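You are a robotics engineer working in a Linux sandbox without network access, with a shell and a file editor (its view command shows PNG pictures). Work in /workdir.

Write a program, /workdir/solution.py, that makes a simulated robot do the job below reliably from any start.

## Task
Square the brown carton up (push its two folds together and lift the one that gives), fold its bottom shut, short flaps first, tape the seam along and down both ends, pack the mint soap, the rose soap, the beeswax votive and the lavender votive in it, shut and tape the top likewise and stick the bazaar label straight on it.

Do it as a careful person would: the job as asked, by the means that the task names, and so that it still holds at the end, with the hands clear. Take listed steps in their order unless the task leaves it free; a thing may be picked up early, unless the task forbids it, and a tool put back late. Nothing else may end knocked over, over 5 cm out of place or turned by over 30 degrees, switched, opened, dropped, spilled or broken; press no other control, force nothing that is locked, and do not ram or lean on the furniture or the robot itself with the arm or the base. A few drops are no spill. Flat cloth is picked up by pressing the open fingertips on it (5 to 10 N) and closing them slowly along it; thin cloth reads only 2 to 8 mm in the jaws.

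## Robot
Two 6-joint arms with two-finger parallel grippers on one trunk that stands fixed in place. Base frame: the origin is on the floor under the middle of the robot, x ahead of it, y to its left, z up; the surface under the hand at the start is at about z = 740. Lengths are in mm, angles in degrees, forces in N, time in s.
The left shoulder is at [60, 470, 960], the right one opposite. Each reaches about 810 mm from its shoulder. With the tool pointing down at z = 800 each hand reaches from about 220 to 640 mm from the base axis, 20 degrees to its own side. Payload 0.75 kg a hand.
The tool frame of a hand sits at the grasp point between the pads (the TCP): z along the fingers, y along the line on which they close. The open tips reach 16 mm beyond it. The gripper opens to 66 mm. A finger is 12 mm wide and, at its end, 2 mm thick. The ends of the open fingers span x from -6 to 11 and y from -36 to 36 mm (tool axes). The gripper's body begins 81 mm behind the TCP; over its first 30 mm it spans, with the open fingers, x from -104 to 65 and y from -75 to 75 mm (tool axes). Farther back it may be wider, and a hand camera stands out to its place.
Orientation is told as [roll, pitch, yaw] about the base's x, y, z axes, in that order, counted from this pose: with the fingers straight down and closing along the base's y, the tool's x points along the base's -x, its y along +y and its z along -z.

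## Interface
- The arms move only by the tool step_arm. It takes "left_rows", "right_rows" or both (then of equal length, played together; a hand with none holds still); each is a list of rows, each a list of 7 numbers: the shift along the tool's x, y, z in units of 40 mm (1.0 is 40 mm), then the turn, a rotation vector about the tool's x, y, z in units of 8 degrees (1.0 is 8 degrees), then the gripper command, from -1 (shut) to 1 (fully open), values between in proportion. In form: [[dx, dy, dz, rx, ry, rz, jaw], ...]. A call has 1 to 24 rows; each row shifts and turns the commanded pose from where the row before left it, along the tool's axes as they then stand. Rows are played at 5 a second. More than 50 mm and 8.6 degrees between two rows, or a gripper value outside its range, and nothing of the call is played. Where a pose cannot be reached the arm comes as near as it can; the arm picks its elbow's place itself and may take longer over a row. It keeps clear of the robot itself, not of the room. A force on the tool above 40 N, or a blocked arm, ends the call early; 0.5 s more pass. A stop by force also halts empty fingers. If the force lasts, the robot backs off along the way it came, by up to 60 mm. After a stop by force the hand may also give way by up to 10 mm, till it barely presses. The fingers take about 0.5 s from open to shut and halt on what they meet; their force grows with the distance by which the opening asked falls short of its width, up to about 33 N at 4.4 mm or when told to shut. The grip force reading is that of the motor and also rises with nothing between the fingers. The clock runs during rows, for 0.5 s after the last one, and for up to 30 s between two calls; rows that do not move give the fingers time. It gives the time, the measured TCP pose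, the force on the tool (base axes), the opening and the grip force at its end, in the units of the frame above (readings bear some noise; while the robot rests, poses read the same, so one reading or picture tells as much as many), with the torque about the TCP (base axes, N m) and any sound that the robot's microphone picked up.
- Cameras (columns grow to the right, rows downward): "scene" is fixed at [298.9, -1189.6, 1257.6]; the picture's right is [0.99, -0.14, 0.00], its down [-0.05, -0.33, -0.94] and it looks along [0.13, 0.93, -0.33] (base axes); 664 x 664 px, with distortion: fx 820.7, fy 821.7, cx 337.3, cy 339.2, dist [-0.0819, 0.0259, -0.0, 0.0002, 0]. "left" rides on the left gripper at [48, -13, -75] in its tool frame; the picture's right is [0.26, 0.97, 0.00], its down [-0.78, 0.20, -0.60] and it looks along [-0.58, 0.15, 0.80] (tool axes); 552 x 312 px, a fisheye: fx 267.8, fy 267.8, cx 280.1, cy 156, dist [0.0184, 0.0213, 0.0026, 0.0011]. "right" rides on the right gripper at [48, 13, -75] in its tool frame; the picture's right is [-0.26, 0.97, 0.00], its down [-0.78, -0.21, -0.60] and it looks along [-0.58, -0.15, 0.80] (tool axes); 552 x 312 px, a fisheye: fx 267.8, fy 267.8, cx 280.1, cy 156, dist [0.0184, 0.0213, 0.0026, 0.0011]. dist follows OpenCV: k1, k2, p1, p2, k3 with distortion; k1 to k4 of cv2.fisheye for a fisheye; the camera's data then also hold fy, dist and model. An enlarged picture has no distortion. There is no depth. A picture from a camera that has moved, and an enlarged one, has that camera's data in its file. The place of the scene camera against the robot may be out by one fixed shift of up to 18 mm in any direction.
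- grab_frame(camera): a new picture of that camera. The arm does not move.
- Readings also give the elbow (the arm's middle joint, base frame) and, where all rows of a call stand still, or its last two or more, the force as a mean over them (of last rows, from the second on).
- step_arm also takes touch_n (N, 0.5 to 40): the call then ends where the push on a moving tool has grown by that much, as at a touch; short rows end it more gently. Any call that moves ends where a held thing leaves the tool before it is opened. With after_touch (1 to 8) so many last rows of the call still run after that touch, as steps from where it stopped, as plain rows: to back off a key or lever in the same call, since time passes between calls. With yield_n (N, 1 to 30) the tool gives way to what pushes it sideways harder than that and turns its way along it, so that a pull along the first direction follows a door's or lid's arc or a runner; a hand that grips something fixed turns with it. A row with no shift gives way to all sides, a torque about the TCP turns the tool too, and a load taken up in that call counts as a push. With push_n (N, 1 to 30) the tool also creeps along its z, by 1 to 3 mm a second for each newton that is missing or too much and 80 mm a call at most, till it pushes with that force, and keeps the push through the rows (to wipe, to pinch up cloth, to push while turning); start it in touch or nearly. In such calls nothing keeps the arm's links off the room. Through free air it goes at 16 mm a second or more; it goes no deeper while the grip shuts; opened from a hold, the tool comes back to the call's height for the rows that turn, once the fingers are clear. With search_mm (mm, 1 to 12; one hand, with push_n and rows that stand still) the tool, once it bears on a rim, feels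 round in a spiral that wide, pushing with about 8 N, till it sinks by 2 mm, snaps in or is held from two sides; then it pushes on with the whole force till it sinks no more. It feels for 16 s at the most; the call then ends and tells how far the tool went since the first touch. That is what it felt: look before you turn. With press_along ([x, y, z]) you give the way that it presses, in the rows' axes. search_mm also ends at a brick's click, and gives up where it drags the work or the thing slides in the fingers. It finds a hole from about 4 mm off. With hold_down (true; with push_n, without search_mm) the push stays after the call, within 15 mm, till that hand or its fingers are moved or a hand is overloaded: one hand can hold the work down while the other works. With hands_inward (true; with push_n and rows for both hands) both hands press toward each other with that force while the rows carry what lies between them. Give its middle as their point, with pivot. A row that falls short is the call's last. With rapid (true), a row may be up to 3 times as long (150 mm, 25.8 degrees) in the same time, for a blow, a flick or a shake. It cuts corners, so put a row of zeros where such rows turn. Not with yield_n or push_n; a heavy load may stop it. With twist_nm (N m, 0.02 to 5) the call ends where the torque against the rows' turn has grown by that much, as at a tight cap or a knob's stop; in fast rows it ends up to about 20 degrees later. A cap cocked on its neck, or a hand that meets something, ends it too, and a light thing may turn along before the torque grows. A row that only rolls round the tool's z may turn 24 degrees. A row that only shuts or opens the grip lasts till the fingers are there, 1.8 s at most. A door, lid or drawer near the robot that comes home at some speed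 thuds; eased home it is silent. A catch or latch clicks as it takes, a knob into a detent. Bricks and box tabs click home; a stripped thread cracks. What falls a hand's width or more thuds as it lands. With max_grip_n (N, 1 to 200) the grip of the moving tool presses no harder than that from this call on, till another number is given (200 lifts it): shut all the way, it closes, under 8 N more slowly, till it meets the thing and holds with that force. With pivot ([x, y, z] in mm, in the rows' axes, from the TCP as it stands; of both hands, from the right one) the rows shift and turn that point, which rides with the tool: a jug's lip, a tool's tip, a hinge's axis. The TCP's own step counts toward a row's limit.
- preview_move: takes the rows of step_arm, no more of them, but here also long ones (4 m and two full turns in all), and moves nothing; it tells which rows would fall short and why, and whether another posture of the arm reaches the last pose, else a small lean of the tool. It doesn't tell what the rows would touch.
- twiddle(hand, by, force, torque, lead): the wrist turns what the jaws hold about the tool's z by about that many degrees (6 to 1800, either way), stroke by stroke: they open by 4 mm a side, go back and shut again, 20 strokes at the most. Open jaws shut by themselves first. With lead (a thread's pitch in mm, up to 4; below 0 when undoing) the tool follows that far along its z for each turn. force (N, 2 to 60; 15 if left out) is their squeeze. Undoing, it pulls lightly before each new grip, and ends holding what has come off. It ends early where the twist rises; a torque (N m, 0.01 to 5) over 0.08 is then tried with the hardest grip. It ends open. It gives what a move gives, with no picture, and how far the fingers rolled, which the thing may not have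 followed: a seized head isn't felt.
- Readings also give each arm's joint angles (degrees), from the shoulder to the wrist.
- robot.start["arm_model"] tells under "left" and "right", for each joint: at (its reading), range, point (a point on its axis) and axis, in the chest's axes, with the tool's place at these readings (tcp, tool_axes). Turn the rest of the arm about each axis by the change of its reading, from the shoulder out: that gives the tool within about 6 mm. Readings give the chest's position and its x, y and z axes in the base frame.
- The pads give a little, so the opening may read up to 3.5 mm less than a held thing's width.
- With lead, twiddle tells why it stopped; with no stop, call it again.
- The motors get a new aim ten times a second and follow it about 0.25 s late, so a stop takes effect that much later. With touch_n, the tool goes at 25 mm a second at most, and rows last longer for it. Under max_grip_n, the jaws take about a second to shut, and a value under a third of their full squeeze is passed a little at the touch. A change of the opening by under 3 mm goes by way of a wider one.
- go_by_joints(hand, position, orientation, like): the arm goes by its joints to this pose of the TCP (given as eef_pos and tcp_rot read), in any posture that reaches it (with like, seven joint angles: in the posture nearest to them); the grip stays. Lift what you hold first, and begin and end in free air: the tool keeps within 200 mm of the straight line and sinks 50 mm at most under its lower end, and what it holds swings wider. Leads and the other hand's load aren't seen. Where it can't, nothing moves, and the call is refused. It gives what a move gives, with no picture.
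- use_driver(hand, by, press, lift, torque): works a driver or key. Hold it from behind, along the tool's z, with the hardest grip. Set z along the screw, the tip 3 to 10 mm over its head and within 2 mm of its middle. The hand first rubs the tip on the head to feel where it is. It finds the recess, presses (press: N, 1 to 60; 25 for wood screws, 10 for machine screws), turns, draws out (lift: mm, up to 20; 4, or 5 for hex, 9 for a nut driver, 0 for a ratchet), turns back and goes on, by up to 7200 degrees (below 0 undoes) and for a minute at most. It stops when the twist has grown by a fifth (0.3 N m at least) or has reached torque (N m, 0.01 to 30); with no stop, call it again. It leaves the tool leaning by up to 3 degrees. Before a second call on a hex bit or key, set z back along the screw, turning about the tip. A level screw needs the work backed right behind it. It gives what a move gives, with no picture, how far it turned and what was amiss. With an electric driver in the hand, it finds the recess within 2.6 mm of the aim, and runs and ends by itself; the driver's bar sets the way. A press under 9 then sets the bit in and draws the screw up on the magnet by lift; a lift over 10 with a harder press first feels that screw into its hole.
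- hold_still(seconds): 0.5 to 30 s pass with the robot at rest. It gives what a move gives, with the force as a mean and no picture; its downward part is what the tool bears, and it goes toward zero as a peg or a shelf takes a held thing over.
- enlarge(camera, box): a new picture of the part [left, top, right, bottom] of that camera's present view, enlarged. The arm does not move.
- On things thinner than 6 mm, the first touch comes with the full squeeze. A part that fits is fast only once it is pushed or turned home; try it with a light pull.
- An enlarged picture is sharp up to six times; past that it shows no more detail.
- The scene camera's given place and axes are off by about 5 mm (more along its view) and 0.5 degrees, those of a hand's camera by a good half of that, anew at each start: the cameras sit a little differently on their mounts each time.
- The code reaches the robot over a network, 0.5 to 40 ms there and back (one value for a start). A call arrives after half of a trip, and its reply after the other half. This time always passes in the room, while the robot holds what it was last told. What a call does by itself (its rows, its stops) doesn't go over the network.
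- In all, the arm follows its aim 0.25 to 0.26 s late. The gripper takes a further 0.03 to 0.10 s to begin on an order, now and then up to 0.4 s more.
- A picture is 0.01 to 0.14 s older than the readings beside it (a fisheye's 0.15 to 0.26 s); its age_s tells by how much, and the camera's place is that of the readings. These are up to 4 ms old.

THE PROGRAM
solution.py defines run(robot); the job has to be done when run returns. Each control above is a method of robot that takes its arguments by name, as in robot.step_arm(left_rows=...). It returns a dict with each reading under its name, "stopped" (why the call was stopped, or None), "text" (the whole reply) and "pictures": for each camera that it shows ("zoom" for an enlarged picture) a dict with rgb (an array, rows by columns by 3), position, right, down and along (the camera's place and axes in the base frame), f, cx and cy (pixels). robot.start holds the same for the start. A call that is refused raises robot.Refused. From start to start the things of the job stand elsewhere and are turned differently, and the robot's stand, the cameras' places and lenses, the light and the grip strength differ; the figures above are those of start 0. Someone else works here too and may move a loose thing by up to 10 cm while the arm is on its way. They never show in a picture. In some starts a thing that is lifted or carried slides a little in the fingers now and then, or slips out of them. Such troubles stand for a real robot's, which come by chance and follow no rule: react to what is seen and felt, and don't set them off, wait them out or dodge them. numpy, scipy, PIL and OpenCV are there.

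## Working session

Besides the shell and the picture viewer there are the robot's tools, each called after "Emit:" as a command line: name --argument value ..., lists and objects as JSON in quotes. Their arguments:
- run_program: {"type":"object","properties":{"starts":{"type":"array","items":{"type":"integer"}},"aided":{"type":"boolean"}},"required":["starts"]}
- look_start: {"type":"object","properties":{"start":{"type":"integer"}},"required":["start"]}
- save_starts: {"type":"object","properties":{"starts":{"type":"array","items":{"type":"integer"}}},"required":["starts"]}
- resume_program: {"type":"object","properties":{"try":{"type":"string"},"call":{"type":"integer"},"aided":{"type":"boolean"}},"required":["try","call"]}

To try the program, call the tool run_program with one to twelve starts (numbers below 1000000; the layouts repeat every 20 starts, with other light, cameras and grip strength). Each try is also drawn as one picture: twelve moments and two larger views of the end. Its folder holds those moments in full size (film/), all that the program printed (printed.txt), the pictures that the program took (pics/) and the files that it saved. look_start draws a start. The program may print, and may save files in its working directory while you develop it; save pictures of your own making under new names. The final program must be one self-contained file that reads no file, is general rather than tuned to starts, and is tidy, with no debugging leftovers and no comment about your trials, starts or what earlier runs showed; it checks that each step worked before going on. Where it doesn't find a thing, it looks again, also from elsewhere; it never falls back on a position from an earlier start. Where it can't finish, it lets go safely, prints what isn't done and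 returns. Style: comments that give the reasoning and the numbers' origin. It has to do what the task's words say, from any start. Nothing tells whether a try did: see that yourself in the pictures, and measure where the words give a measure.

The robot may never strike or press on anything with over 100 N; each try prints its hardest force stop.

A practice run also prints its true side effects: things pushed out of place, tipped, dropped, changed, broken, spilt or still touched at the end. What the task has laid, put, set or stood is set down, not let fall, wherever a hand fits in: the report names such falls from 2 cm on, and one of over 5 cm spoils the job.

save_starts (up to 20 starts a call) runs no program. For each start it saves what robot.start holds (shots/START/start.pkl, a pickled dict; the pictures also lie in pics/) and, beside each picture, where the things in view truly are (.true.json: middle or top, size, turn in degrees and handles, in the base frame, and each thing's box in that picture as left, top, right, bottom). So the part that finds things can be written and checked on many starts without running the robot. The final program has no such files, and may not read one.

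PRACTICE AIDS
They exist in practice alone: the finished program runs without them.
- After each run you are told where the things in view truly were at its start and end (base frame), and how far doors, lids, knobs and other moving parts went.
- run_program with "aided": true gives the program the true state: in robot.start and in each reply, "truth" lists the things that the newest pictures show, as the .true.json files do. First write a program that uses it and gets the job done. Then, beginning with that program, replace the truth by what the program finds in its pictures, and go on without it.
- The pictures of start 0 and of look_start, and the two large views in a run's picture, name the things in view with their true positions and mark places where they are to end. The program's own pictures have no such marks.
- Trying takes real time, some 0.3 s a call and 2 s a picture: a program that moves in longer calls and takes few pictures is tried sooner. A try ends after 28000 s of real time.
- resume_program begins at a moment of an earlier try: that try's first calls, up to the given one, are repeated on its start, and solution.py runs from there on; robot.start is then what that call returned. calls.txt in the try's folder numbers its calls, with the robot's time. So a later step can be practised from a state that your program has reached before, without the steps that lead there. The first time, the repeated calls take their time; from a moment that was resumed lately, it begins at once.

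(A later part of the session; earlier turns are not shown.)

```bash
cd /workdir && cat fin/04*.py fin/02*.py
```

```text
# ---------------------------------------------------------------- driving the arms

# The joints' friction and give, from readings in free air and against the table.
DEAD_BAND = vec(0.14, 0.62, 0.4, 0.2, 0.22, 0.2)      # how far a joint trails its command
SAG = vec(0, -0.8, -0.42, 0, 0, 0)                    # what the arm's own weight adds to that
STIFF = vec(72, 330, 280, 40, 80, 20)                 # N m a radian
ROW_MM, ROW_DEG = 36.0, 6.2      # a row's limits (50 mm, 8.6 degrees), less room for the lead on friction
OPEN, SHUT = 66.0, 0.0
NO_LOAD = np.zeros((0, 4))      # a load is a list of balls in the tool's frame

# A wanted pose with the jaws' opening and the force to push with; what is left out stays as it was.
Row = namedtuple("Row", "p R jaw push q", defaults=(None,) * 5)
STAY = Row()
Plan = namedtuple("Plan", "hand way qs gap worth")


def tip_row(tip, R, jaw=None, push=None):
    return Row(tcp(tip, R), R, jaw, push)


class Errors(namedtuple("Errors", "joints shift camera tilt")):
    """How an arm truly differs from its readings: its joints' zeros, its shoulder's place and its camera's mount."""

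    @classmethod
    def of(cls, x):
        return cls(*np.split(x, [6, 9, 12]))

    def true_pose(self, hand, p, R, q):
        (p0, R0), (p1, R1) = tool_pose(hand, q), tool_pose(hand, q + self.joints)
        return p + p1 - p0 + self.shift, R1 @ R0.T @ R


class Arm:
    """One arm: where it truly is (at, axes), what is wanted (p, R, q), and the command sent to get that."""

    def __init__(self, hand, reply):
        self.hand, self.errors = hand, Errors.of(np.zeros(15))
        self.bias, self.trim, self.push, self.load = SAG, np.zeros(6), NIL, NO_LOAD
        self.jaw = min(OPEN, reply[hand + "_opening"])
        self.read(reply)
        self.restart(*self.neutral())

    def read(self, reply):
        h = self.hand
        self.reading = (vec(*reply[h + "_eef_pos"]),
                        Rotation.from_euler("xyz", reply[h + "_tcp_rot"], degrees=True).as_matrix() @ DOWN,
                        np.delete(vec(*reply[h + "_joint angles"]), 2))
        self.opening = reply[h + "_opening"]
        self.correct(self.errors)

    def correct(self, errors):
        self.errors = errors
        self.at, self.axes = errors.true_pose(self.hand, *self.reading)
        self.joints = self.reading[2] + errors.joints

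    @property
    def tip(self):
        return self.at + self.axes[:, 2] * 16

    @property
    def busy(self):
        return self.push.any() or len(self.load) > 0

    def pose(self, q):
        p, R = tool_pose(self.hand, q)
        return p + self.errors.shift, R

    def posture(self, p, R, like):
        return nearest_posture(self.hand, p - self.errors.shift, R, like)

    def command(self, q, lead=0.0):
        return tool_pose(self.hand, q - self.errors.joints + self.bias + self.trim + lead)

    def present(self):
        """The posture that puts the tool where it stands; near the wrist's dead point, the joints as read."""
        found = postures(self.hand, self.at - self.errors.shift, self.axes)
        return next((q for q in found if np.abs(q - self.joints).max() < 10), self.joints)

    def neutral(self):
        """The command that would hold the tool where it stands."""
        return self.command(self.present())

    def restart(self, p, R):
        """The command is known to be this pose; what is wanted is where the tool stands."""
        self.sent, self.push = (p, R), NIL
        self.p, self.R, self.q = self.at, self.axes, self.joints
        q = nearest_posture(self.hand, p, R, self.reading[2])
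        self.lead = np.zeros(6) if q is None else np.clip((q - self.reading[2] - self.bias - self.trim) / DEAD_BAND, -1, 1)

    def resync(self, share=1.0):
        """After a move through free air, the command must be about the one that leaves the tool here.

        The rows only tell changes, so what is known of the command drifts, by a degree in a thousand calls.
        """
        (p0, R0), (p, R) = self.sent, self.command(self.present(), self.lead * DEAD_BAND)
        self.sent = p0 + (p - p0) * share, R0 @ from_rotvec(rotvec(R0.T @ R) * share)
        if share == 1:
            self.p, self.R, self.q = self.at, self.axes, self.present()

    def balls(self, jaw=None):
        return np.vstack([hand_balls(self.hand, max(self.jaw, self.opening) if jaw is None else jaw), self.load])

    def filled(self, way):
        """The way from the wanted pose on, with nothing left out."""
        rows = [Row(self.p, self.R, self.jaw, self.push)]
        for row in way:
            rows.append(Row(*(old if new is None else new for old, new in zip(rows[-1], row))))
        return rows

    def glide(self, start, goal, jaw, speed):
        """Rows that turn all joints evenly to a posture, which also passes the wrist's dead point."""
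        marks = np.linspace(0, 1, 41)
        places, axes = self.pose(start + (goal - start) * marks[:, None])
        spins = np.array([norm(rotvec(a.T @ b)) for a, b in zip(axes, axes[1:])])
        cost = np.maximum(norm(np.diff(places, axis=0)) / min(ROW_MM, speed / 5), spins / ROW_DEG)
        total = np.r_[0, np.cumsum(np.maximum(cost, np.abs(goal - start).max() / 40 / 12) + 1e-6)]
        ts = np.interp(np.linspace(0, total[-1], math.ceil(total[-1]) + 1)[1:], total, marks)
        return [Row(*self.pose(q), jaw, NIL, q) for q in start + (goal - start) * ts[:, None]]

    def steps(self, rows):
        """Each wanted row with its posture, its lead on the friction and its command."""
        last, lead, steps = self.q, self.lead, []
        for row in rows:
            q = self.posture(row.p, row.R, last) if row.q is None else row.q
            if q is None or np.abs(q - last).max() > 45:
                raise Trouble(f"the {self.hand} arm cannot reach {np.round(row.p)} that way")
            lead = np.clip(lead + (q - last) / 0.12, -1, 1)
            # To push, each joint is told to go on by as much as it gives under that force.
            elbow, wrist, axes, _ = chain(self.hand, q)
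            levers = row.p - np.array([shoulder(self.hand)] * 2 + [elbow] + [wrist] * 3)
            give = np.degrees(np.cross(axes, levers) @ row.push / 1000 / STIFF)
            steps.append((row._replace(q=q), lead, self.command(q, lead * DEAD_BAND + give)))
            last = q
        return steps

    def encode(self, steps):
        """The steps as step_arm takes them, and the commands that they come to within its limits."""
        (p0, R0), rows, commands = self.sent, [], []
        for row, _, (p, R) in steps:
            shift, spin = R0.T @ (p - p0), rotvec(R0.T @ R)
            shift, spin = shift * 49.5 / max(norm(shift), 49.5), spin * 8.5 / max(norm(spin), 8.5)
            p0, R0 = p0 + R0 @ shift, R0 @ from_rotvec(spin)
            rows.append([float(a) for a in (*shift / 40, *spin / 8, np.clip(row.jaw / 33 - 1, -1, 1))])
            commands.append((p0, R0))
        return rows, commands

    def played(self, steps, commands, stop):
        (self.p, self.R, self.jaw, self.push, self.q), self.lead, _ = steps[-1]
        self.sent = commands[-1]
        if stop:      # the command is then the measured pose
            self.restart(*self.neutral())


class Body:
    """The robot's calls, with both arms' true poses kept in the base frame."""

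    def __init__(self, robot):
        self.robot, self.room, self.heard = robot, Room(), ""
        self.arms = {hand: Arm(hand, robot.start) for hand in SIDE}
        self.left, self.right = self.arms.values()

    def call(self, name, **arguments):
        try:
            reply = getattr(self.robot, name)(**arguments)
        except self.robot.Refused as refusal:
            raise Trouble(f"a call was refused: {refusal}") from refusal
        if "left_eef_pos" in reply:
            for arm in self.arms.values():
                arm.read(reply)
        self.heard += f"{reply.get('heard') or ''} "
        return reply

    def play(self, rows, may_stop=False, **options):
        """Plays wanted rows for one hand or both. A stop is Trouble, or else its reason is returned."""
        while any(rows.values()):
            steps = {hand: self.arms[hand].steps(some)[:24] for hand, some in rows.items()}
            coded = {hand: self.arms[hand].encode(some) for hand, some in steps.items()}
            stop = self.call("step_arm", **{hand + "_rows": coded[hand][0] for hand in rows}, **options)["stopped"]
            named = re.search(r"row (\d+)", stop or "")
            count = int(named.group(1)) if named else 24
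            for hand in rows:
                self.arms[hand].played(steps[hand][:count], coded[hand][1], stop)
            # A flap that springs from between the fingers also stops the call, which is no harm.
            if stop and ("left the tool" not in stop or any(len(self.arms[hand].load) for hand in rows)):
                if may_stop:
                    return stop
                raise Trouble(f"the {' and '.join(rows)} hand was stopped: {stop}")
            rows = {hand: some[count:] for hand, some in rows.items()}
        return None

    def together(self, ways, speed=60.0, **options):
        """Moves the hands along straight legs, leg by leg in step."""
        rows = {hand: [] for hand in ways}
        ways = [self.arms[hand].filled(way) for hand, way in ways.items()]
        for legs in zip(*(zip(way, way[1:]) for way in ways)):
            spins = [rotvec(a.R.T @ b.R) for a, b in legs]
            n = math.ceil(max(*(norm(b.p - a.p) / min(ROW_MM, speed / 5) for a, b in legs),
                              *(norm(spin) / ROW_DEG for spin in spins), 1) - 1e-6)
            for some, (a, b), spin in zip(rows.values(), legs, spins):
                some += [Row(a.p + (b.p - a.p) * t, a.R @ from_rotvec(spin * t), b.jaw, a.push + (b.push - a.push) * t)
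                         for t in np.arange(1, n + 1) / n]
        return self.play(rows, **options)

    def move(self, hand, *way, **options):
        return self.together({hand: way}, **options)

    def other(self, hand):
        """The balls round the other arm."""
        arm = self.left if hand == "right" else self.right
        points, radii = arm_balls(arm.hand, arm.q, arm.balls())
        return points[0], radii

    def choose(self, hand, options, jaw=SHUT, skip=(), enough=20.0, other=None):
        """Of several (way, merit), the one that the arm follows best and with most room; None if it reaches none."""
        best, balls = None, self.arms[hand].balls(jaw)
        for way, merit in sorted(options, key=lambda option: -option[1]):
            if best and merit + enough <= best.worth:
                break
            way = self.arms[hand].filled(way)[1:] if any(row.p is None or row.R is None for row in way) else way
            strain, qs = follow(hand, way)
            if qs is not None and not (best and merit + enough - 20 * strain <= best.worth):
                # The table's height is known well, so the hand may come 15 mm nearer to it than to other things.
                gap = min(gaps.min() + 15 * (name == "table")
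                          for name, gaps in self.room.gaps(hand, qs, balls, other, skip).items())
                # A millimetre of overlap weighs three times as much as one of spare room.
                worth = merit + min(gap, enough) + 2 * min(gap, 0) - 20 * strain - norm(qs[0] - self.arms[hand].q) / 100
                if not best or worth > best.worth:
                    best = Plan(hand, way, qs, gap, worth)
        return best

    def go(self, hand, row, like=None, speed=200.0):
        """Goes to a pose through free air, round what stands in the room."""
        arm = self.arms[hand]
        jaw, arm.trim = arm.jaw if row.jaw is None else row.jaw, np.zeros(6)
        if np.abs(arm.joints - arm.q).max() > 20:      # the wrist has gone the other way round its dead point
            arm.resync()
        goal = arm.posture(row.p, row.R, arm.q if like is None else like)
        for _ in range(3):
            balls = arm.balls(max(jaw, arm.opening))
            vias = goal is not None and self.room.route(hand, arm.q, goal, balls, self.other(hand))
            if not vias:
                raise Trouble(f"the {hand} arm finds no way to {np.round(row.p)}")
            rows = [each for a, b in zip([arm.q] + vias, vias) for each in arm.glide(a, b, jaw, speed)]
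            self.play({hand: rows + rows[-1:]})
            there = norm(arm.at - row.p) < 16 and np.abs(arm.joints - goal).max() < 5
            arm.resync(0.25 if there else 1)
            if there:
                return
        raise Trouble(f"the {hand} arm stays short of {np.round(row.p)}")

    def settle(self, *hands):
        """In free air: takes out what is left between the wanted pose and the true one."""
        for _ in range(3):
            arms = [arm for arm in map(self.arms.get, hands) if norm(arm.p - arm.at) > 1.5]
            if not arms:
                return
            for arm in arms:
                error = arm.q - arm.joints
                off = np.abs(error) > 0.14
                # Only a joint that was pulled the right way and fell short needs more, and only at this place.
                arm.trim = np.clip(arm.trim + np.where(off & (arm.lead * error > 0), error, 0), -1, 1)
                arm.lead = np.where(off, np.sign(error), arm.lead)
            self.together({arm.hand: [STAY] for arm in arms})

    def begin(self, plan, what):
        """Goes to the start of a planned way and returns that way."""
        if plan is None:
            raise Trouble(f"no way is found to {what}")
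        self.go(plan.hand, plan.way[0], plan.qs[0])
        self.settle(plan.hand)
        return plan.way

    def feel(self, hand, direction, reach, step=3.0, lag=3.0):
        """Steps along a direction and tells whether the hand was held up; it is left pressing by about lag mm.

        Friction makes the force reading jump by 10 N in free air, so a touch is told by the tool falling
        behind its command instead; and as a joint may stick for one step, it has to do so twice.
        """
        arm = self.arms[hand]
        behind = [(arm.p - arm.at) @ direction] * 3
        for _ in range(math.ceil(reach / step) + 2):
            if self.move(hand, Row(arm.p + direction * step), may_stop=True):
                return True
            behind.append((arm.p - arm.at) @ direction)
            excess = behind[-1] - np.median(behind[-5:-2])
            if excess > max(lag, 1.3 * step) and min(np.diff(behind[-3:])) > 0.5 * step:
                self.move(hand, Row(arm.p - direction * (excess - lag)))
                return True
        return False

    def look(self, hand):
        arm = self.arms[hand]
        view = View(self.call("grab_frame", camera=hand)["pictures"][hand], hand, *arm.reading).corrected(arm.errors)
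        for each in self.arms.values():
            points, radii = arm_balls(each.hand, each.joints, hand_balls(each.hand, each.opening))
            view.hide(points[0], radii)
        return view


# ---------------------------------------------------------------- keeping clear of things

Box = namedtuple("Box", "p R half round", defaults=(False,))      # a round one is a cylinder about its z
TABLE_Z = 740.0


def block(centre, yaw, size, is_round=False):
    return Box(vec(*centre), turn(Z, yaw), vec(*size) / 2, is_round)


def moved(boxes, p, R):
    return [box._replace(p=p + R @ box.p, R=R @ box.R) for box in boxes]


def box_gaps(box, points):
    d = np.abs((points - box.p) @ box.R)
    if box.round:
        d = np.stack([norm(d[..., :2]), 0 * d[..., 0], d[..., 2]], -1)
    d = d - box.half
    return norm(np.maximum(d, 0)) + np.minimum(d.max(-1), 0)


def hand_balls(hand, jaw):
    """Balls (x, y, z, radius) in the tool's frame that cover the hand, as measured on enlarged pictures."""
    balls = [(48, -13 * SIDE[hand], -75, 18), (-55, 0, -128, 20), (-92, 9, -114, 21), (-92, -9, -114, 21),
             (0, 0, -130, 35), (0, 0, -165, 33), (0, 0, -200, 38)]
    for s in (-1, 1):
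        y = jaw / 2
        balls += [(2, s * (y + 1), 10, 6), (2, s * (y + 4), -6, 11), (0, s * (y + 5), -72, 16)]
        for x in (-1, 1):
            balls += [(7 * x, s * (y + 10), -28, 12), (16 * x, s * (y + 13), -52, 14),
                      (18 * x, s * 20, -96, 18), (12 * x, s * 58, -96, 18)]
    return np.array(balls, float)


def arm_balls(hand, qs, carried):
    """Centres and radii of the balls round a forearm, its hand and what that carries, for a stack of postures."""
    elbow, wrist, _, R = chain(hand, np.atleast_2d(qs))
    on_hand = (wrist + R @ Z * HAND)[:, None] + carried[:, :3] @ R.transpose(0, 2, 1)
    on_arm = elbow[:, None] + (wrist - elbow)[:, None] * np.arange(7)[:, None] / 7
    return np.concatenate([on_hand, on_arm], 1), np.concatenate([carried[:, 3], np.full(7, 36.0)])


class Room(dict):
    """The things to keep clear of, as lists of boxes by name."""

    def __init__(self):
        # The robot's own stand ends 172 ahead of its middle and is 833 high.
        super().__init__(table=[block((600, 0, TABLE_Z - 200), 0, (2000, 3000, 400))],
                         stand=[block((-128, 0, 633), 0, (600, 1400, 400))])

    def gaps(self, hand, qs, carried, other=None, skip=()):
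        """The least gap to each thing (and to the other arm's balls), for each posture."""
        points, radii = arm_balls(hand, qs, carried)
        found = {name: np.min([(box_gaps(box, points) - radii).min(1) for box in boxes], 0)
                 for name, boxes in self.items() if not name.startswith(tuple(skip))}
        if other is not None:
            found["other arm"] = (norm(points[:, :, None] - other[0]) - radii[:, None] - other[1]).min((1, 2))
        return found

    def route(self, hand, start, goal, carried, other, margin=28.0):
        """Postures to pass through from start to goal with that margin, which dwindles only near the ends."""
        weight = vec(1, 1, 0.8, 0.3, 0.45, 0.25)      # about how far each joint moves the hand
        ends = np.array([start, goal])
        at_ends = np.array(list(self.gaps(hand, ends, carried, other).values()))
        end_points = arm_balls(hand, ends, carried)[0]

        def free(qs):
            gaps = np.array(list(self.gaps(hand, qs, carried, other).values()))
            away = norm(arm_balls(hand, qs, carried)[0][:, None] - end_points).max(-1)
            return np.all(gaps >= np.minimum(margin, (at_ends[:, None] - 3 + 0.15 * away).min(-1)), axis=0)

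        def length(*qs):
            return sum(norm((b - a) * weight) for a, b in zip(qs, qs[1:]))

        def joined(a, b):
            return free(np.linspace(a, b, int(length(a, b) / 1.5) + 2)).all()

        if joined(start, goal):
            return [goal]
        rng = np.random.default_rng(0)
        for spread in (10, 20, 35):
            vias = start + (goal - start) * rng.uniform(-0.1, 1.1, (300, 1)).clip(0, 1)
            vias = np.clip(vias + rng.normal(0, spread, (300, 6)), Q_LOW + 8, Q_HIGH - 8)
            vias = vias[vias[:, 2] > 30]
            firsts, lasts = [], []
            for q in sorted(vias[free(vias)], key=lambda via: length(start, via, goal))[:80]:
                reached, leads_on = joined(start, q), joined(q, goal)
                if reached and leads_on:
                    return [q, goal]
                firsts += [q] * int(reached)
                lasts += [q] * int(leads_on)
            for a, b in sorted(product(firsts, lasts), key=lambda pair: length(start, *pair, goal))[:80]:
                if joined(a, b):
                    return [a, b, goal]
        return None
```

```bash
cd /workdir && ls runs | tail -30; ls runs/086_start5; cat /tmp/b3.py; cat /tmp/b2.py; grep -n "def spread" -A32 runs/083_start0/*.py 2>/dev/null | head -60; ls old* bak* 2>/dev/null
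```

```text
083_start2
083_start5
083_start7
083_start9
084_start0
084_start12
084_start14
084_start18
084_start2
084_start5
084_start7
084_start9
085_start0
085_start1
085_start12
085_start14
085_start18
085_start2
085_start4
085_start5
085_start7
085_start9
086_start0
086_start1
086_start12
086_start18
086_start2
086_start5
086_start7
086_start9
calls.txt
ck_109_1.txt
ck_121_2.txt
ck_43_0.txt
film
film.png
goes.pkl
log.txt
pics
printed.txt
rec.pkl
s228_trouble.jpg
solution.py
views.pkl
import sys; sys.argv=[sys.argv[0]]+sys.argv[1:]; part=int(sys.argv[1]); __name__='x'
exec(open('/workdir/dry.py').read())
b=setup(9)
for n in list(b.places):
    if n!='tape gun': b.places.pop(n); b.room.pop(n,None)
b.room.pop('unknown',None)
cases=[('left',3,40,False,(90,-2,90,-2),0),('right',1,40,False,(90,-2,90,47),0),('left',0,40,False,(0,0,0,0),0),('right',2,40,False,(90,0,0,0),0),
 ('right',1,-56,False,(0,-2,0,-2),90),('right',3,-56,True,(0,-25,0,-2),90),('left',3,40,False,(90,-2,90,-2),90),('right',1,40,False,(90,-2,90,47),90),('left',0,40,False,(0,-25,0,-25),90),('right',2,40,False,(90,-25,0,-25),90)]
for h,k,last,ac,f,low in cases[part::2]:
    out=[]
    for dx,dy,dyaw in ((0,0,0),(20,0,0),(-20,0,0),(0,22,0),(0,-22,0),(0,0,6),(0,0,-6),(-30,30,8)):
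        b.note_carton(Carton.standing(400+dx,-195+dy,133+dyaw,88,*f,*[low]*4)); p=b.edge_plan(h,k,last,ac)
        out.append('--' if p is None else f'{p.gap:.0f}/{p.worth:.0f}@{azimuth(p.way[0].R[:,2]):.0f},{np.degrees(np.arccos(-p.way[0].R[2,2])):.0f}')
    print(h,k,last,low,*out,flush=True)
# hypotheses ranking on recorded pairs of views, against truth
import sys; sys.path.insert(0,'/workdir')
from flib import *
import re
def mottle(view,boxes,centre):
    span=np.arange(-170,171,3.0); sight=(centre-view.p)/norm(centre-view.p); a=np.cross(sight,Z); a/=norm(a)
    points=centre+np.stack(np.meshgrid(span,span),-1).reshape(-1,2)@[a,np.cross(sight,a)]
    values=np.column_stack([view.sample('shade',points),view.sample('card',points)])
    hits=np.array([np.full(len(points),1e9)]+[first_hit([box],view.p,points) for box in boxes])
    label=np.where(np.isnan(values[:,0]),-1,hits.argmin(0))
    values[label==0,0]=0
    cost=np.abs(values[label==0,1]).sum()
    for i in range(1,len(hits)):
        v=values[label==i]
        if len(v): cost+=np.minimum(np.abs(v[:,0]-np.median(v[:,0])),1).sum()+(1-v[:,1]).sum()*0.5
    return cost
class F(Job):
    def __init__(s): s.places={}; s.room={}
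f=F()
for run in sys.argv[1:]:
  V=load_views(run); L=open(f'/workdir/runs/{run}/log.txt').read()
  for m in re.finditer(r'\[(\d+)\] (crease_short|edge_plan \w+) (\d).*\n(?:.*(?:STOP|bend).*\n)*\s+\[(\d+)\] see \[(.*?)\]',L):
    k,n=int(m[3]),int(m[4]); x=vec(*map(float,m[5].split()))
    vs=[v for v in V if v.info['n']<=n][-2:]; T=vs[-1].info['truth']
    if T['brown carton back wall']['centre'][2]<830: continue
    tr=T.get(f"brown carton {('left','back','right','front')[k]} bottom flap",{}).get('now')
    out=[]; c0=Carton.standing(*x,0,0,0,0)
    for fold in (92,68,150,44) if m[2][0]=='c' else (46,20,0):
        g=np.r_[x,0,0,0,0]; g[4+k]=fold
        r=f.fit_carton(vs,Carton.standing,[g],(20,20,8,5,15,15,15,15,.1,5,.1,5)); c=Carton.standing(*r.x)
        out.append((r.x[4+k],r.share,[mottle(v,c.boxes(),c0.top) for v in vs]))
    lo=min(sum(o[2]) for o in out)
    print(run[-2:],n,k,tr,'|',' | '.join(f'{a:4.0f} {s:.2f} {sum(c)-lo:4.0f}' for a,s,c in out),round(lo),flush=True)
2006:def spreading(c, k, along, R, jaw, r):
2007-    """The fingertips' way to bend a long flap outward, r from its crease, which resists with 200 to 450 N mm."""
2008-    way = [tip_row(c.by_hinge(k, 22, up, along), R, jaw, NIL) for up in (110, r)]
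2009-    for fold, moment in (0, 0), (-8, 200), (-20, 290), (-35, 380), (-48, 450), (-48, 450), (-32, 150), (-15, 0):
2010-        normal = c.out(k) * cosd(fold) + Z * sind(fold)
2011-        way.append(tip_row(c.on_flap(k, fold, r, along) - normal * 5, R, jaw, normal * moment / r))
2012-    return way + [tip_row(c.by_hinge(k, 8, up, along), R, jaw, NIL) for up in (60, 110)]
2013-
2014-
2015-class Packer(Taper):
2016-    """Turns the carton upright and fills it."""
2017-
2018:    def spread(self):
2019-        """Both hands bend the long flaps outward against each other."""
2020-        for _ in range(3):
2021-            c, pairs = self.carton, []
2022-            if max(c.folds[1], c.folds[3]) < FLARE:
2023-                break
2024-            self.park(*SIDE)
2025-            for along in (25, 45, 65):
2026-                # The left fingertip pulls between the two right ones, so that the light carton cannot spin away.
2027-                options = [(spreading(c, 1, -along, aim(c.yaw + 90, lean, roll), OPEN, 60), 0) for lean, roll in product((-7, 0, 10), (0, 180))]
2028-                right = self.choose("right", options, OPEN, ("carton flap 1",), 15)
2029-                if right:
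2030-                    points, radii = arm_balls("right", right.qs[3], self.right.balls(OPEN))
2031-                    axes = [aim(*way) for way in product(range(0, 360, 20), (10, 25, 40, 50), (0, 90, -90, 180))]
2032-                    options = [(spreading(c, 3, along, R, SHUT, 50), -along / 10) for R in axes if R[:, 2] @ c.out(3) > -0.12]
2033-                    left = self.choose("left", options, SHUT, ("carton flap 3",), 15, (points[0], radii))
2034-                    pairs += [(left, right)] * bool(left)
2035-            self.in_step(pairs, "spread the long flaps")
2036-            self.park("left")
2037-            self.see_carton({1: -25, 3: -25}, {1: -10, 3: -10})
2038-        if max(self.carton.folds[1], self.carton.folds[3]) > FLARE + 6:
2039-            raise Trouble("the long flaps do not stay spread")
2040-        self.centre()
2041-
2042-    def packing_plan(self, name, grip):
2043-        """The right hand's way into the carton, pointing across it and a little toward the nearest corner."""
2044-        c, (along, across), options = self.carton, SLOTS[name], []
2045-        spot = c.p + c.out(0) * along + c.out(3) * across
2046-        for yaw in (6, 12, 18, 26) if is_soap(name) else (5, 15, 25, 35):
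2047-            place = vec(*spot[:2], c.yaw - 90 * np.sign(across) + yaw * np.sign(along * across) - grip.turn)
2048-            options.append(([holding(name, place, grip, 180), holding(name, place, grip, FLOOR)], -yaw / 10, place))
2049-        load, self.right.load = self.right.load, NO_LOAD      # the good itself is meant to come close
2050-        plan = self.choose("right", [option[:2] for option in options], 57, ("table",))
```

```bash
cd /workdir && cat fin/06*.py dev.py
```

```text
# ---------------------------------------------------------------- finding things

# Looks at the table as (x, y, azimuth, lean, roll). Each arm's set turns every joint widely, to show its error.
SURVEY = {"left": [(470, 60, -100, 75, 180), (440, -100, -60, 30, 90), (470, 60, -80, 45, -90),
                   (450, -300, -80, 45, -90), (470, 60, 0, 60, 180), (470, 60, 60, 30, 90)],
          "right": [(450, -300, 60, 75, 180), (450, -300, 120, 15, 0), (470, 60, 140, 45, 90),
                    (440, -100, 80, 45, 90), (450, -300, 0, 45, 180), (450, -300, -100, 30, -90)]}
PARK = {"left": Row(vec(320, 240, 1090), aim(-70, 22)), "right": Row(vec(310, -450, 1050), aim(40, 8))}
# Where to look for a thing that is not where it was.
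SWEEP = [("left", 420, 100), ("right", 450, -200), ("right", 520, -500), ("left", 580, 100), ("right", 600, -150)]


def camera_axis(hand):
    return vec(-0.58, 0.15 * SIDE[hand], 0.8)


def looking(hand, target, R, distance):
    """The pose in which a hand's camera has the target in the middle of its picture."""
    return Row(target - R @ (vec(48, -13 * SIDE[hand], -75) + camera_axis(hand) * distance), R, OPEN)


def sound(found):
    """Whether a fit may be trusted: a right one has 55 to 100 % of its outline on edges, a wrong one under 35."""
    return found.share > 0.45 and found.count >= 12


class Finder(Body):
    """Knows where the loose things and the carton are, and keeps the room up to date with them."""

    def __init__(self, robot):
        super().__init__(robot)
        self.places, self.carton, self.edges = {}, None, None
        # The leaflet stands beyond the things, 700 or more ahead, and leans back by over 20 degrees.
        self.room["leaflet"] = moved([block((200, 0, 200), 0, (400, 600, 500))], vec(695, 0, TABLE_Z), turn(Y, 20))

    @property
    def spot(self):
        """Where both hands reach all round the carton, and far enough on the table to press on it."""
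        return vec(max(400, self.edges[0] + 85), -195, 0)

    def parked(self, hand):
        return norm(self.arms[hand].p - PARK[hand].p) < 1

    def park(self, *hands):
        for hand in hands:
            if not self.parked(hand) and not self.arms[hand].busy:
                self.go(hand, PARK[hand])
                if self.arms[hand].jaw < OPEN:      # shut fingers fill half of the camera's picture
                    self.move(hand, Row(jaw=OPEN))

    def note(self, name, place):
        self.places[name] = place
        self.room[name] = at_place(KINDS[name].solid, place)

    def forget(self, name):
        del self.places[name], self.room[name]

    def note_carton(self, carton):
        self.carton = carton
        for k, (wall, flap, far_flap) in enumerate(carton.sides()):
            self.room[f"carton wall {k}"], self.room[f"carton flap {k}"] = [wall, far_flap], [flap]

    def survey(self):
        """Looks over the table from many postures, which finds the things and the arms' errors together."""
        self.room["unknown"] = [block((600, 0, 780), 0, (800, 1400, 80))]
        views = [self.look(hand) for hand in SIDE]
        self.park(*SIDE)
        for hand, looks in SURVEY.items():
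            views.append(self.look(hand))
            for x, y, *way in looks:
                self.go(hand, looking(hand, vec(x, y, TABLE_Z), aim(*way), 350))
                views.append(self.look(hand))
            self.park(hand)
        errors = {hand: arm.errors for hand, arm in self.arms.items()}
        # The big and the brightly coloured things show even in the blurred maps of the raw readings.
        for names, reaches in ((["flat carton", *GOODS], (36, 24, 16, 10)), (KINDS, (10, 6, 4, 3))):
            places, errors, share = calibrate(views, {name: seek(views, name)[1] for name in names}, errors, reaches)
            views = [view.corrected(errors[view.hand]) for view in views]
        if share < 0.6:
            raise Trouble("the pictures of the table do not agree with each other")
        for hand, arm in self.arms.items():
            arm.correct(errors[hand])
            arm.restart(*arm.sent)
        self.edges = table_edges(views)
        for name, place in places.items():
            self.note(name, place)
        for name in places:
            self.find(name, views)
        del self.room["unknown"]

    def look_at(self, hand, target, distance=330.0, toward=None, slant=0.0):
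        """A new view of a point, about slant from straight down and, if given, toward an azimuth."""
        options = []
        for az, lean, roll in product(range(-180, 180, 20), (0, 20, 40, 60), (0, 90, -90, 180)):
            R = aim(az, lean, roll)
            sight = R @ camera_axis(hand)
            wanted = aim(azimuth(sight) if toward is None else toward, slant)[:, 2]
            options.append(([looking(hand, target, R, distance)], -norm(sight - wanted) * 40))
        plan = self.choose(hand, options, OPEN, enough=30, other=self.other(hand))
        if plan is None:
            raise Trouble(f"the {hand} hand cannot look at {np.round(target)}")
        self.go(hand, plan.way[0], plan.qs[0])
        return self.look(hand)

    def refit(self, name, views):
        """Seeks a thing in these views: where it was, then near there, then anywhere."""
        walls = self.carton.boxes() if self.carton else []
        was = self.places[name]
        for near in (False, was, None):
            guess = was if near is False else seek(views, name, near)[1]
            found = fit(lambda x: seen_parts(views, {**self.places, name: x}, [name], walls), guess, (20, 20, 15),
                        (16, 10, 6, 4, 3))
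            if sound(found) and max(found.doubt[:2]) < 3:
                self.note(name, found.x)
                return True
        return False

    def find(self, name, views=()):
        """Finds a thing anew, in those views if it shows there, else by looking about. Tells how far it has moved."""
        was = self.places[name]
        if not (views and self.refit(name, views)):
            for hand, x, y in [("left" if was[1] > 0 else "right", *was[:2])] + SWEEP:
                hand = "right" if self.left.busy else hand
                self.park(*set(SIDE) - {hand})
                if self.refit(name, [self.look_at(hand, vec(x, y, TABLE_Z))]):
                    break
            else:
                raise Trouble(f"the {name} is not to be seen")
        change = self.places[name] - was
        return norm(change[:2]) + abs(wrap(change[2], KINDS[name].period or 1))

    def fit_carton(self, views, make, guesses, spread):
        """The best fit of make(*numbers) to the views from the guesses, and from places round the first if need be."""
        screens = [box for name in self.places for box in self.room[name]]

        def model(x):
            boxes = make(*x).boxes()
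            return [(view, colour, boxes, screens) for view in views for colour in ("card", "shade")]

        def fitted(guess):
            # The outer outline pulls the place in from afar; the inner edges are too many for that.
            rough = fit(lambda x: model(x)[::2], guess, np.r_[spread[:3], vec(*spread[3:]) / 2], (36, 24, 16)).x
            return fit(model, np.r_[rough[:3], guess[3:]], spread, (16, 12, 8, 6, 4, 3), rough)

        found = [fitted(guess) for guess in guesses]
        for distance, az in product((45, 90), range(0, 360, 60)):
            if max(each.share for each in found) < 0.68:
                found.append(fitted(np.r_[guesses[0][:2] + heading(az)[:2] * distance, guesses[0][2:]]))
        # A flap seen edge on fits the outlines at a wrong fold too; the faces' brightness tells the two apart.
        centre = make(*max(found, key=lambda each: each.share).x).top
        return max(found, key=lambda each: each.share - 3.5 * sum(mottle(view, make(*each.x).boxes(), centre) for view in views))

    def see_tube(self, make, guesses, spread, looks):
        """Takes one look after another till the carton fits; tells whether it does.

        A look is (hand, toward, slant), or just (hand,) for one from where that hand is.
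        """
        views = [self.look("left")] if self.parked("left") else []
        for hand, *way in looks:
            views.append(self.look_at(hand, self.carton.p + Z * 40, 340, *way) if way else self.look(hand))
            found = self.fit_carton(views[-2:], make, guesses, spread)
            if found.share > 0.68 and found.count > 60 and max(found.doubt[:2]) < 2:
                self.note_carton(make(*found.x))
                return True
        return False

    def see_carton(self, *changes, looks=(("right", 40, 25), ("right", 80, 45), ("right", 0, 35))):
        """Finds the standing carton anew. Each change, as {side: fold}, is one way that its flaps may stand now."""
        c = self.carton
        guesses = [np.r_[c.p[:2], c.yaw % 360, c.skew, [change.get(k, c.folds[k]) for k in range(8)]] for change in changes or [{}]]
        sway = 0.1 if c.folds[5] > 45 else 5      # it sways on its long far flaps while they are open
        if not self.see_tube(Carton.standing, guesses, (20, 20, 8, 5, 15, 15, 15, 15, 0.1, sway, 0.1, sway), looks):
            raise Trouble("the carton is not seen standing")
        return self.carton


import pickle, base64, time, zlib
np.set_printoptions(suppress=True, linewidth=200, precision=1)
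LOG = open('log.txt', 'w'); REC = open('rec.pkl', 'wb'); VIEWS = open('views.pkl', 'wb')
def log(*a): print(*a, file=LOG, flush=True)
Base = [c for c in list(globals().values()) if isinstance(c, type) and issubclass(c, Body)][-1]
class Dev(Base):
    def __init__(s, robot):
        s.n = 0; s.truth = {}; s.fresh = set(); s.stage = ''; s.t = 0
        for t in robot.start.get('truth') or []: s.truth[t['name']] = t
        super().__init__(robot)
    def call(s, name, **k):
        s.n += 1
        r = super().call(name, **k); s.t = r.get('t', s.t)
        pickle.dump((s.n, name, k, {a: x for a, x in r.items() if a not in ('pictures', 'arm_model', 'text')}), REC); REC.flush()
        if r.get('pictures'): s.fresh = set(t['name'] for t in r.get('truth') or [])
        for t in r.get('truth') or []: s.truth[t['name']] = t
        if set((r.get('heard') or 'rip').split(', ')) - {'rip'}: log(f'  [{s.n}] heard', r['heard'])
        if r.get('stopped'): log(f'  [{s.n}] STOP', r['stopped'][:80])
        if name == 'grab_frame' and k['camera'] != 'scene':
            h = k['camera']
            pickle.dump(dict(n=s.n, stage=s.stage, hand=h, pic=r['pictures'][h], truth=copy.deepcopy(s.truth), fresh=s.fresh,
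                             arms={a.hand: (a.reading, a.opening, np.concatenate(a.errors)) for a in s.arms.values()}), VIEWS); VIEWS.flush()
        return r
    def fit_carton(s, *a):
        f = super().fit_carton(*a); log(f'   [{s.n}] see', f.x.round()[:8], round(f.share, 2), f.count); return f
    def begin(s, plan, what):
        if plan and (plan.gap < 3 or plan.worth < -16 or what.startswith('set')):
            z = plan.way[0].R[:, 2]; log(f'   [{s.n}] {plan.hand} {what}: gap {plan.gap:.0f} worth {plan.worth:.0f} az {azimuth(z):.0f} lean {np.degrees(np.arccos(-z[2])):.0f}')
        return super().begin(plan, what)
    def save(s, tag):
        """checkpoint for resume"""
        d = {k: v for k, v in s.__dict__.items() if k not in ('robot', 'arms', 'left', 'right', 'room', 'views')}
        plain = lambda v: ('Carton', v.__dict__) if isinstance(v, Carton) else ('Box', tuple(v)) if isinstance(v, Box) else ('Errors', tuple(v)) if isinstance(v, Errors) else ('Row', tuple(v)) if isinstance(v, Row) else ('', v)
        state = ({k: plain(v) for k, v in d.items()}, {n: [plain(x) for x in bs] for n, bs in s.room.items()}, {h: {k: plain(v) for k, v in a.__dict__.items()} for h, a in s.arms.items()})
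        open(f'ck_{s.n}_{tag}.txt', 'w').write(base64.b64encode(zlib.compress(pickle.dumps(state))).decode())
    def load(s, text):
        def full(kind, v):
            if kind == 'Carton': c = Carton.__new__(Carton); c.__dict__.update(v); return c
            return globals()[kind](*v) if kind else v
        d, room, arms = pickle.loads(zlib.decompress(base64.b64decode(text)))
        s.__dict__.update({k: full(*v) for k, v in d.items()}); s.room.clear(); s.room.update({n: [full(*x) for x in bs] for n, bs in room.items()})
        for h, a in s.arms.items(): a.__dict__.update({k: full(*v) for k, v in arms[h].items()}); a.read(s.robot.start)
    def snap(s, name, centre, half=230):
        if not hasattr(s, 'scene'): s.scene = {k: v for k, v in s.call('grab_frame', camera='scene')['pictures']['scene'].items() if k != 'rgb'}
        c = s.scene; d = centre - vec(*c['position']); d = vec(d @ c['right'], d @ c['down'], d @ c['along']); px = d[:2] / d[2] * c['f'] + vec(c['cx'], c['cy'])
        r = min(c['f'] * half / norm(d), 331); px = np.clip(px, r, 663 - r)
        im = s.call('enlarge', camera='scene', box=[int(a) for a in (*(px - r), *(px + r))])['pictures']['zoom']['rgb']
        cv2.imwrite(f's{s.n:03d}_{name}.jpg', np.asarray(im)[..., ::-1])
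    def tell(s, tag=''):
        T = s.truth; g = lambda n, k='now': T.get('brown carton ' + n, {}).get(k, np.nan)
        log(f'[{s.n}] t={s.t:.0f} {tag} | inside', np.array(g('inside', 'centre')), g('inside', 'yaw'), 'tilt', g('inside', 'tilt'), 'walls', [g(n + ' wall') for n in ('left', 'right', 'back')],
            'bottom', [g(n + ' bottom flap') for n in ('left', 'right', 'front', 'back')], 'top', [g(n + ' top flap') for n in ('left', 'right', 'front', 'back')])
def guarded(f):
    def run(robot):
        b = Dev(robot)
        if STATE: b.load(STATE)
        try: f(b)
        except Trouble as e: log(f'[{b.n}] TROUBLE', b.stage, e); b.snap('trouble', vec(420, -200, 820), 380)
        except KeyboardInterrupt as e: log(f'[{b.n}] CAP',b.stage,e); b.snap('cap', vec(420, -200, 820), 300)
        except Exception: import traceback; log(traceback.format_exc()[-900:])
    return run
def guninfo(b, tag=''):
    t = b.truth['red tape gun']; a = b.right; p, R = b.gun; f = getattr(b, 'gun_fit', None)
    log(f'[{b.n}] gun', tag, 'fresh', 'red tape gun' in b.fresh, 'true in tool', a.axes.T @ (vec(*t['centre']) - a.at), 'fit', p, f and (f.x, round(f.share, 2), f.count), 'o', a.opening)
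    log('     ', {k: v for k, v in t.items() if k not in ('name', 'box')})
def traced(name,fmt):
    f=getattr(Dev,name)
    def g(s,*a,**k):
        h=len(s.heard); r=f(s,*a,**k); log(f'    [{s.n}]',name,fmt(s,a,r),s.heard[h:].count('rip') if name!='lay_strip' else ''); return r
    setattr(Dev,name,g)
def unfolded(b,v):
    c=b.carton; s,u=np.meshgrid(np.arange(-200,200,.5),np.arange(-60,60,.5))
    P=c.top+np.clip(s,-113.4,113.4)[...,None]*c.R[:,0]+u[...,None]*c.R[:,1]-Z*np.maximum(np.abs(s)-113.4,0)[...,None]
    px=v.pixels(P).astype(np.float32); im=cv2.remap(v.rgb[...,::-1],px[...,0],px[...,1],cv2.INTER_CUBIC)
    for x in range(-180,201,20): cv2.putText(im,str(x),((x+200)*2-10,10),0,.3,(0,0,0))
    return im
```

```bash
cd /workdir && sed -n 1,200p runs/086_start5/log.txt | cut -c1-200 | tail -32; echo ======; cut -c1-200 runs/086_start12/log.txt | sed -n 8,40p; grep -h "t=" runs/086_start{0,1,7,9,18}/log.txt | cut -c1-150; for r in 0 1 7 9; do tail -1 runs/086_start$r/calls.txt | cut -c1-100; done
```

```text
  [43] take beeswax votive
   [49] left set the beeswax votive down: gap 29 worth 9 az -105 lean 28
   [63] left reach the left fold: gap 2 worth 1 az -92 lean 32
  [73] push_open
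   [109] see [443. -43. -93.  79.] 0.86 257
   [121] see [ 387. -193.  132.   78.    5.    0.    1.   -3.] 0.86 243
  [121] bend left 0 40
   [123] left bend a flap: gap -1 worth -9 az -40 lean 87
   [150] see [ 372. -178.  144.   86.   33.    2.    2.   -3.] 0.85 269
  [150] crease_short 0
   [161] see [ 425. -212.  147.   85.   34.   -0.    0.   -4.] 0.89 262
  [161] crease_short 0
   [172] see [ 479. -243.  149.   84.   35.   -1.    0.   -2.] 0.87 262
  [172] crease_short 0
   [181] see [ 618. -339.  151.   83.   93.   -2.    1.   -1.] 0.86 198
  [181] carry False
[181] trouble in fold the bottom's short flaps : no way is found to shift the carton
   [188] see [ 617. -339.  151.   83.   93.   -2.    1.   -1.] 0.84 263
  [206] carry False
[206] trouble in fold the bottom's short flaps : no way is found to shift the carton
   [212] see [ 617. -339.  151.   83.  112.   -2.    1.   -1.] 0.83 252
  [226] carry False
[226] trouble in fold the bottom's short flaps : no way is found to shift the carton
[226] TROUBLE fold the bottom's short flaps no way is found to shift the carton
======
   [151] see [ 380. -174.  143.   86.   34.    1.   -1.   -5.] 0.86 298
  [151] crease_short 0
   [161] see [ 435. -239.  138.   84.   92.    1.   -1.   -6.] 0.75 186
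  [161] bend right 2 40
   [161] right bend a flap: gap -1 worth -10 az 112 lean 87
   [179] see [ 463. -235.  118.   86.   92.   -2.   39.   -3.] 0.72 242
  [179] crease_short 2
   [190] see [ 472. -242.  117.   88.   92.   -3.   70.   -2.] 0.7 228
  [190] crease_short 2
   [201] see [ 474. -252.  117.   88.   92.   -3.   71.   -2.] 0.71 266
  [201] crease_short 2
   [212] see [ 475. -260.  117.   88.   92.   -3.  119.   -2.] 0.7 263
[212] t=424 fold the bottom's short flaps | inside nan -62.0 tilt nan walls [87.1, 87.1, 92.9] bottom [35.4, 118.1, -0.2, -1.4] top [0.0, -0.0, 0.5, 0.6]
  [212] bend left 3 40
  [212] carry False
   [229] see [ 401. -201.  134.   87.   92.    1.  117.   -3.] 0.7 211
  [245] STOP stopped in row 24 (left hand): the force on the tool passed its limit at 40 N (t
   [252] see [ 371. -203.  134.   89.   92.    1.  102.   -1.] 0.77 226
  [252] bend left 3 40
  [271] STOP stopped in row 24 (left hand): the force on the tool passed its limit at 40 N (t
   [279] see [ 360. -212.  134.   88.   92.    1.  100.   -1.] 0.7 193
  [279] bend left 3 40
  [295] STOP stopped in row 2 (left hand): the force on the tool passed its limit at 40 N (th
   [303] see [ 355. -225.  132.   88.   92.    1.  102.   -1.] 0.68 179
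  [303] bend right 1 40
  [317] STOP stopped in row 16 (right hand): the force on the tool passed its limit at 55 N (
   [321] see [ 387. -187.  127.   91.   92.    3.   96.   -2.] 0.77 239
  [321] bend right 1 40
  [336] STOP stopped in row 17 (right hand): the force on the tool passed its limit at 56 N (
   [340] see [ 424. -156.  126.   90.  101.    3.   77.   -1.] 0.69 220
  [340] bend right 1 40
  [354] STOP stopped in row 18 (right hand): the force on the tool passed its limit at 55 N (
   [358] see [ 460. -124.  124.   89.  101.    4.   77.   -3.] 0.66 256
[176] t=374 fold the bottom's short flaps | inside nan -40.0 tilt nan walls [87.4, 87.4, 92.6] bottom [92.4, 94.3, -1.4, -1.4] top [0.0, -0.0, 0.7, 1.
[237] t=441 fold the bottom's short flaps | inside nan -43.0 tilt nan walls [87.4, 87.4, 92.6] bottom [92.3, 94.0, -1.4, -1.4] top [0.1, -0.0, -0.0, 1
[204] t=408 fold the bottom's short flaps | inside nan -39.0 tilt nan walls [87.4, 87.4, 92.6] bottom [88.1, 93.9, -1.4, -1.4] top [1.2, -0.0, 0.2, 1.
[192] t=393 fold the bottom's short flaps | inside nan -38.0 tilt nan walls [87.4, 87.4, 92.6] bottom [89.0, 92.9, -1.4, -1.0] top [0.0, -0.0, 0.2, 1.
[316] t=566 fold the bottom's short flaps | inside nan -46.0 tilt nan walls [87.4, 87.4, 92.6] bottom [88.5, 93.7, -1.4, -1.4] top [1.2, -0.1, 0.8, 0.
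517 1049.8 s enlarge
610 1151.9 s enlarge
502 992.9 s enlarge
494 975.1 s enlarge
```

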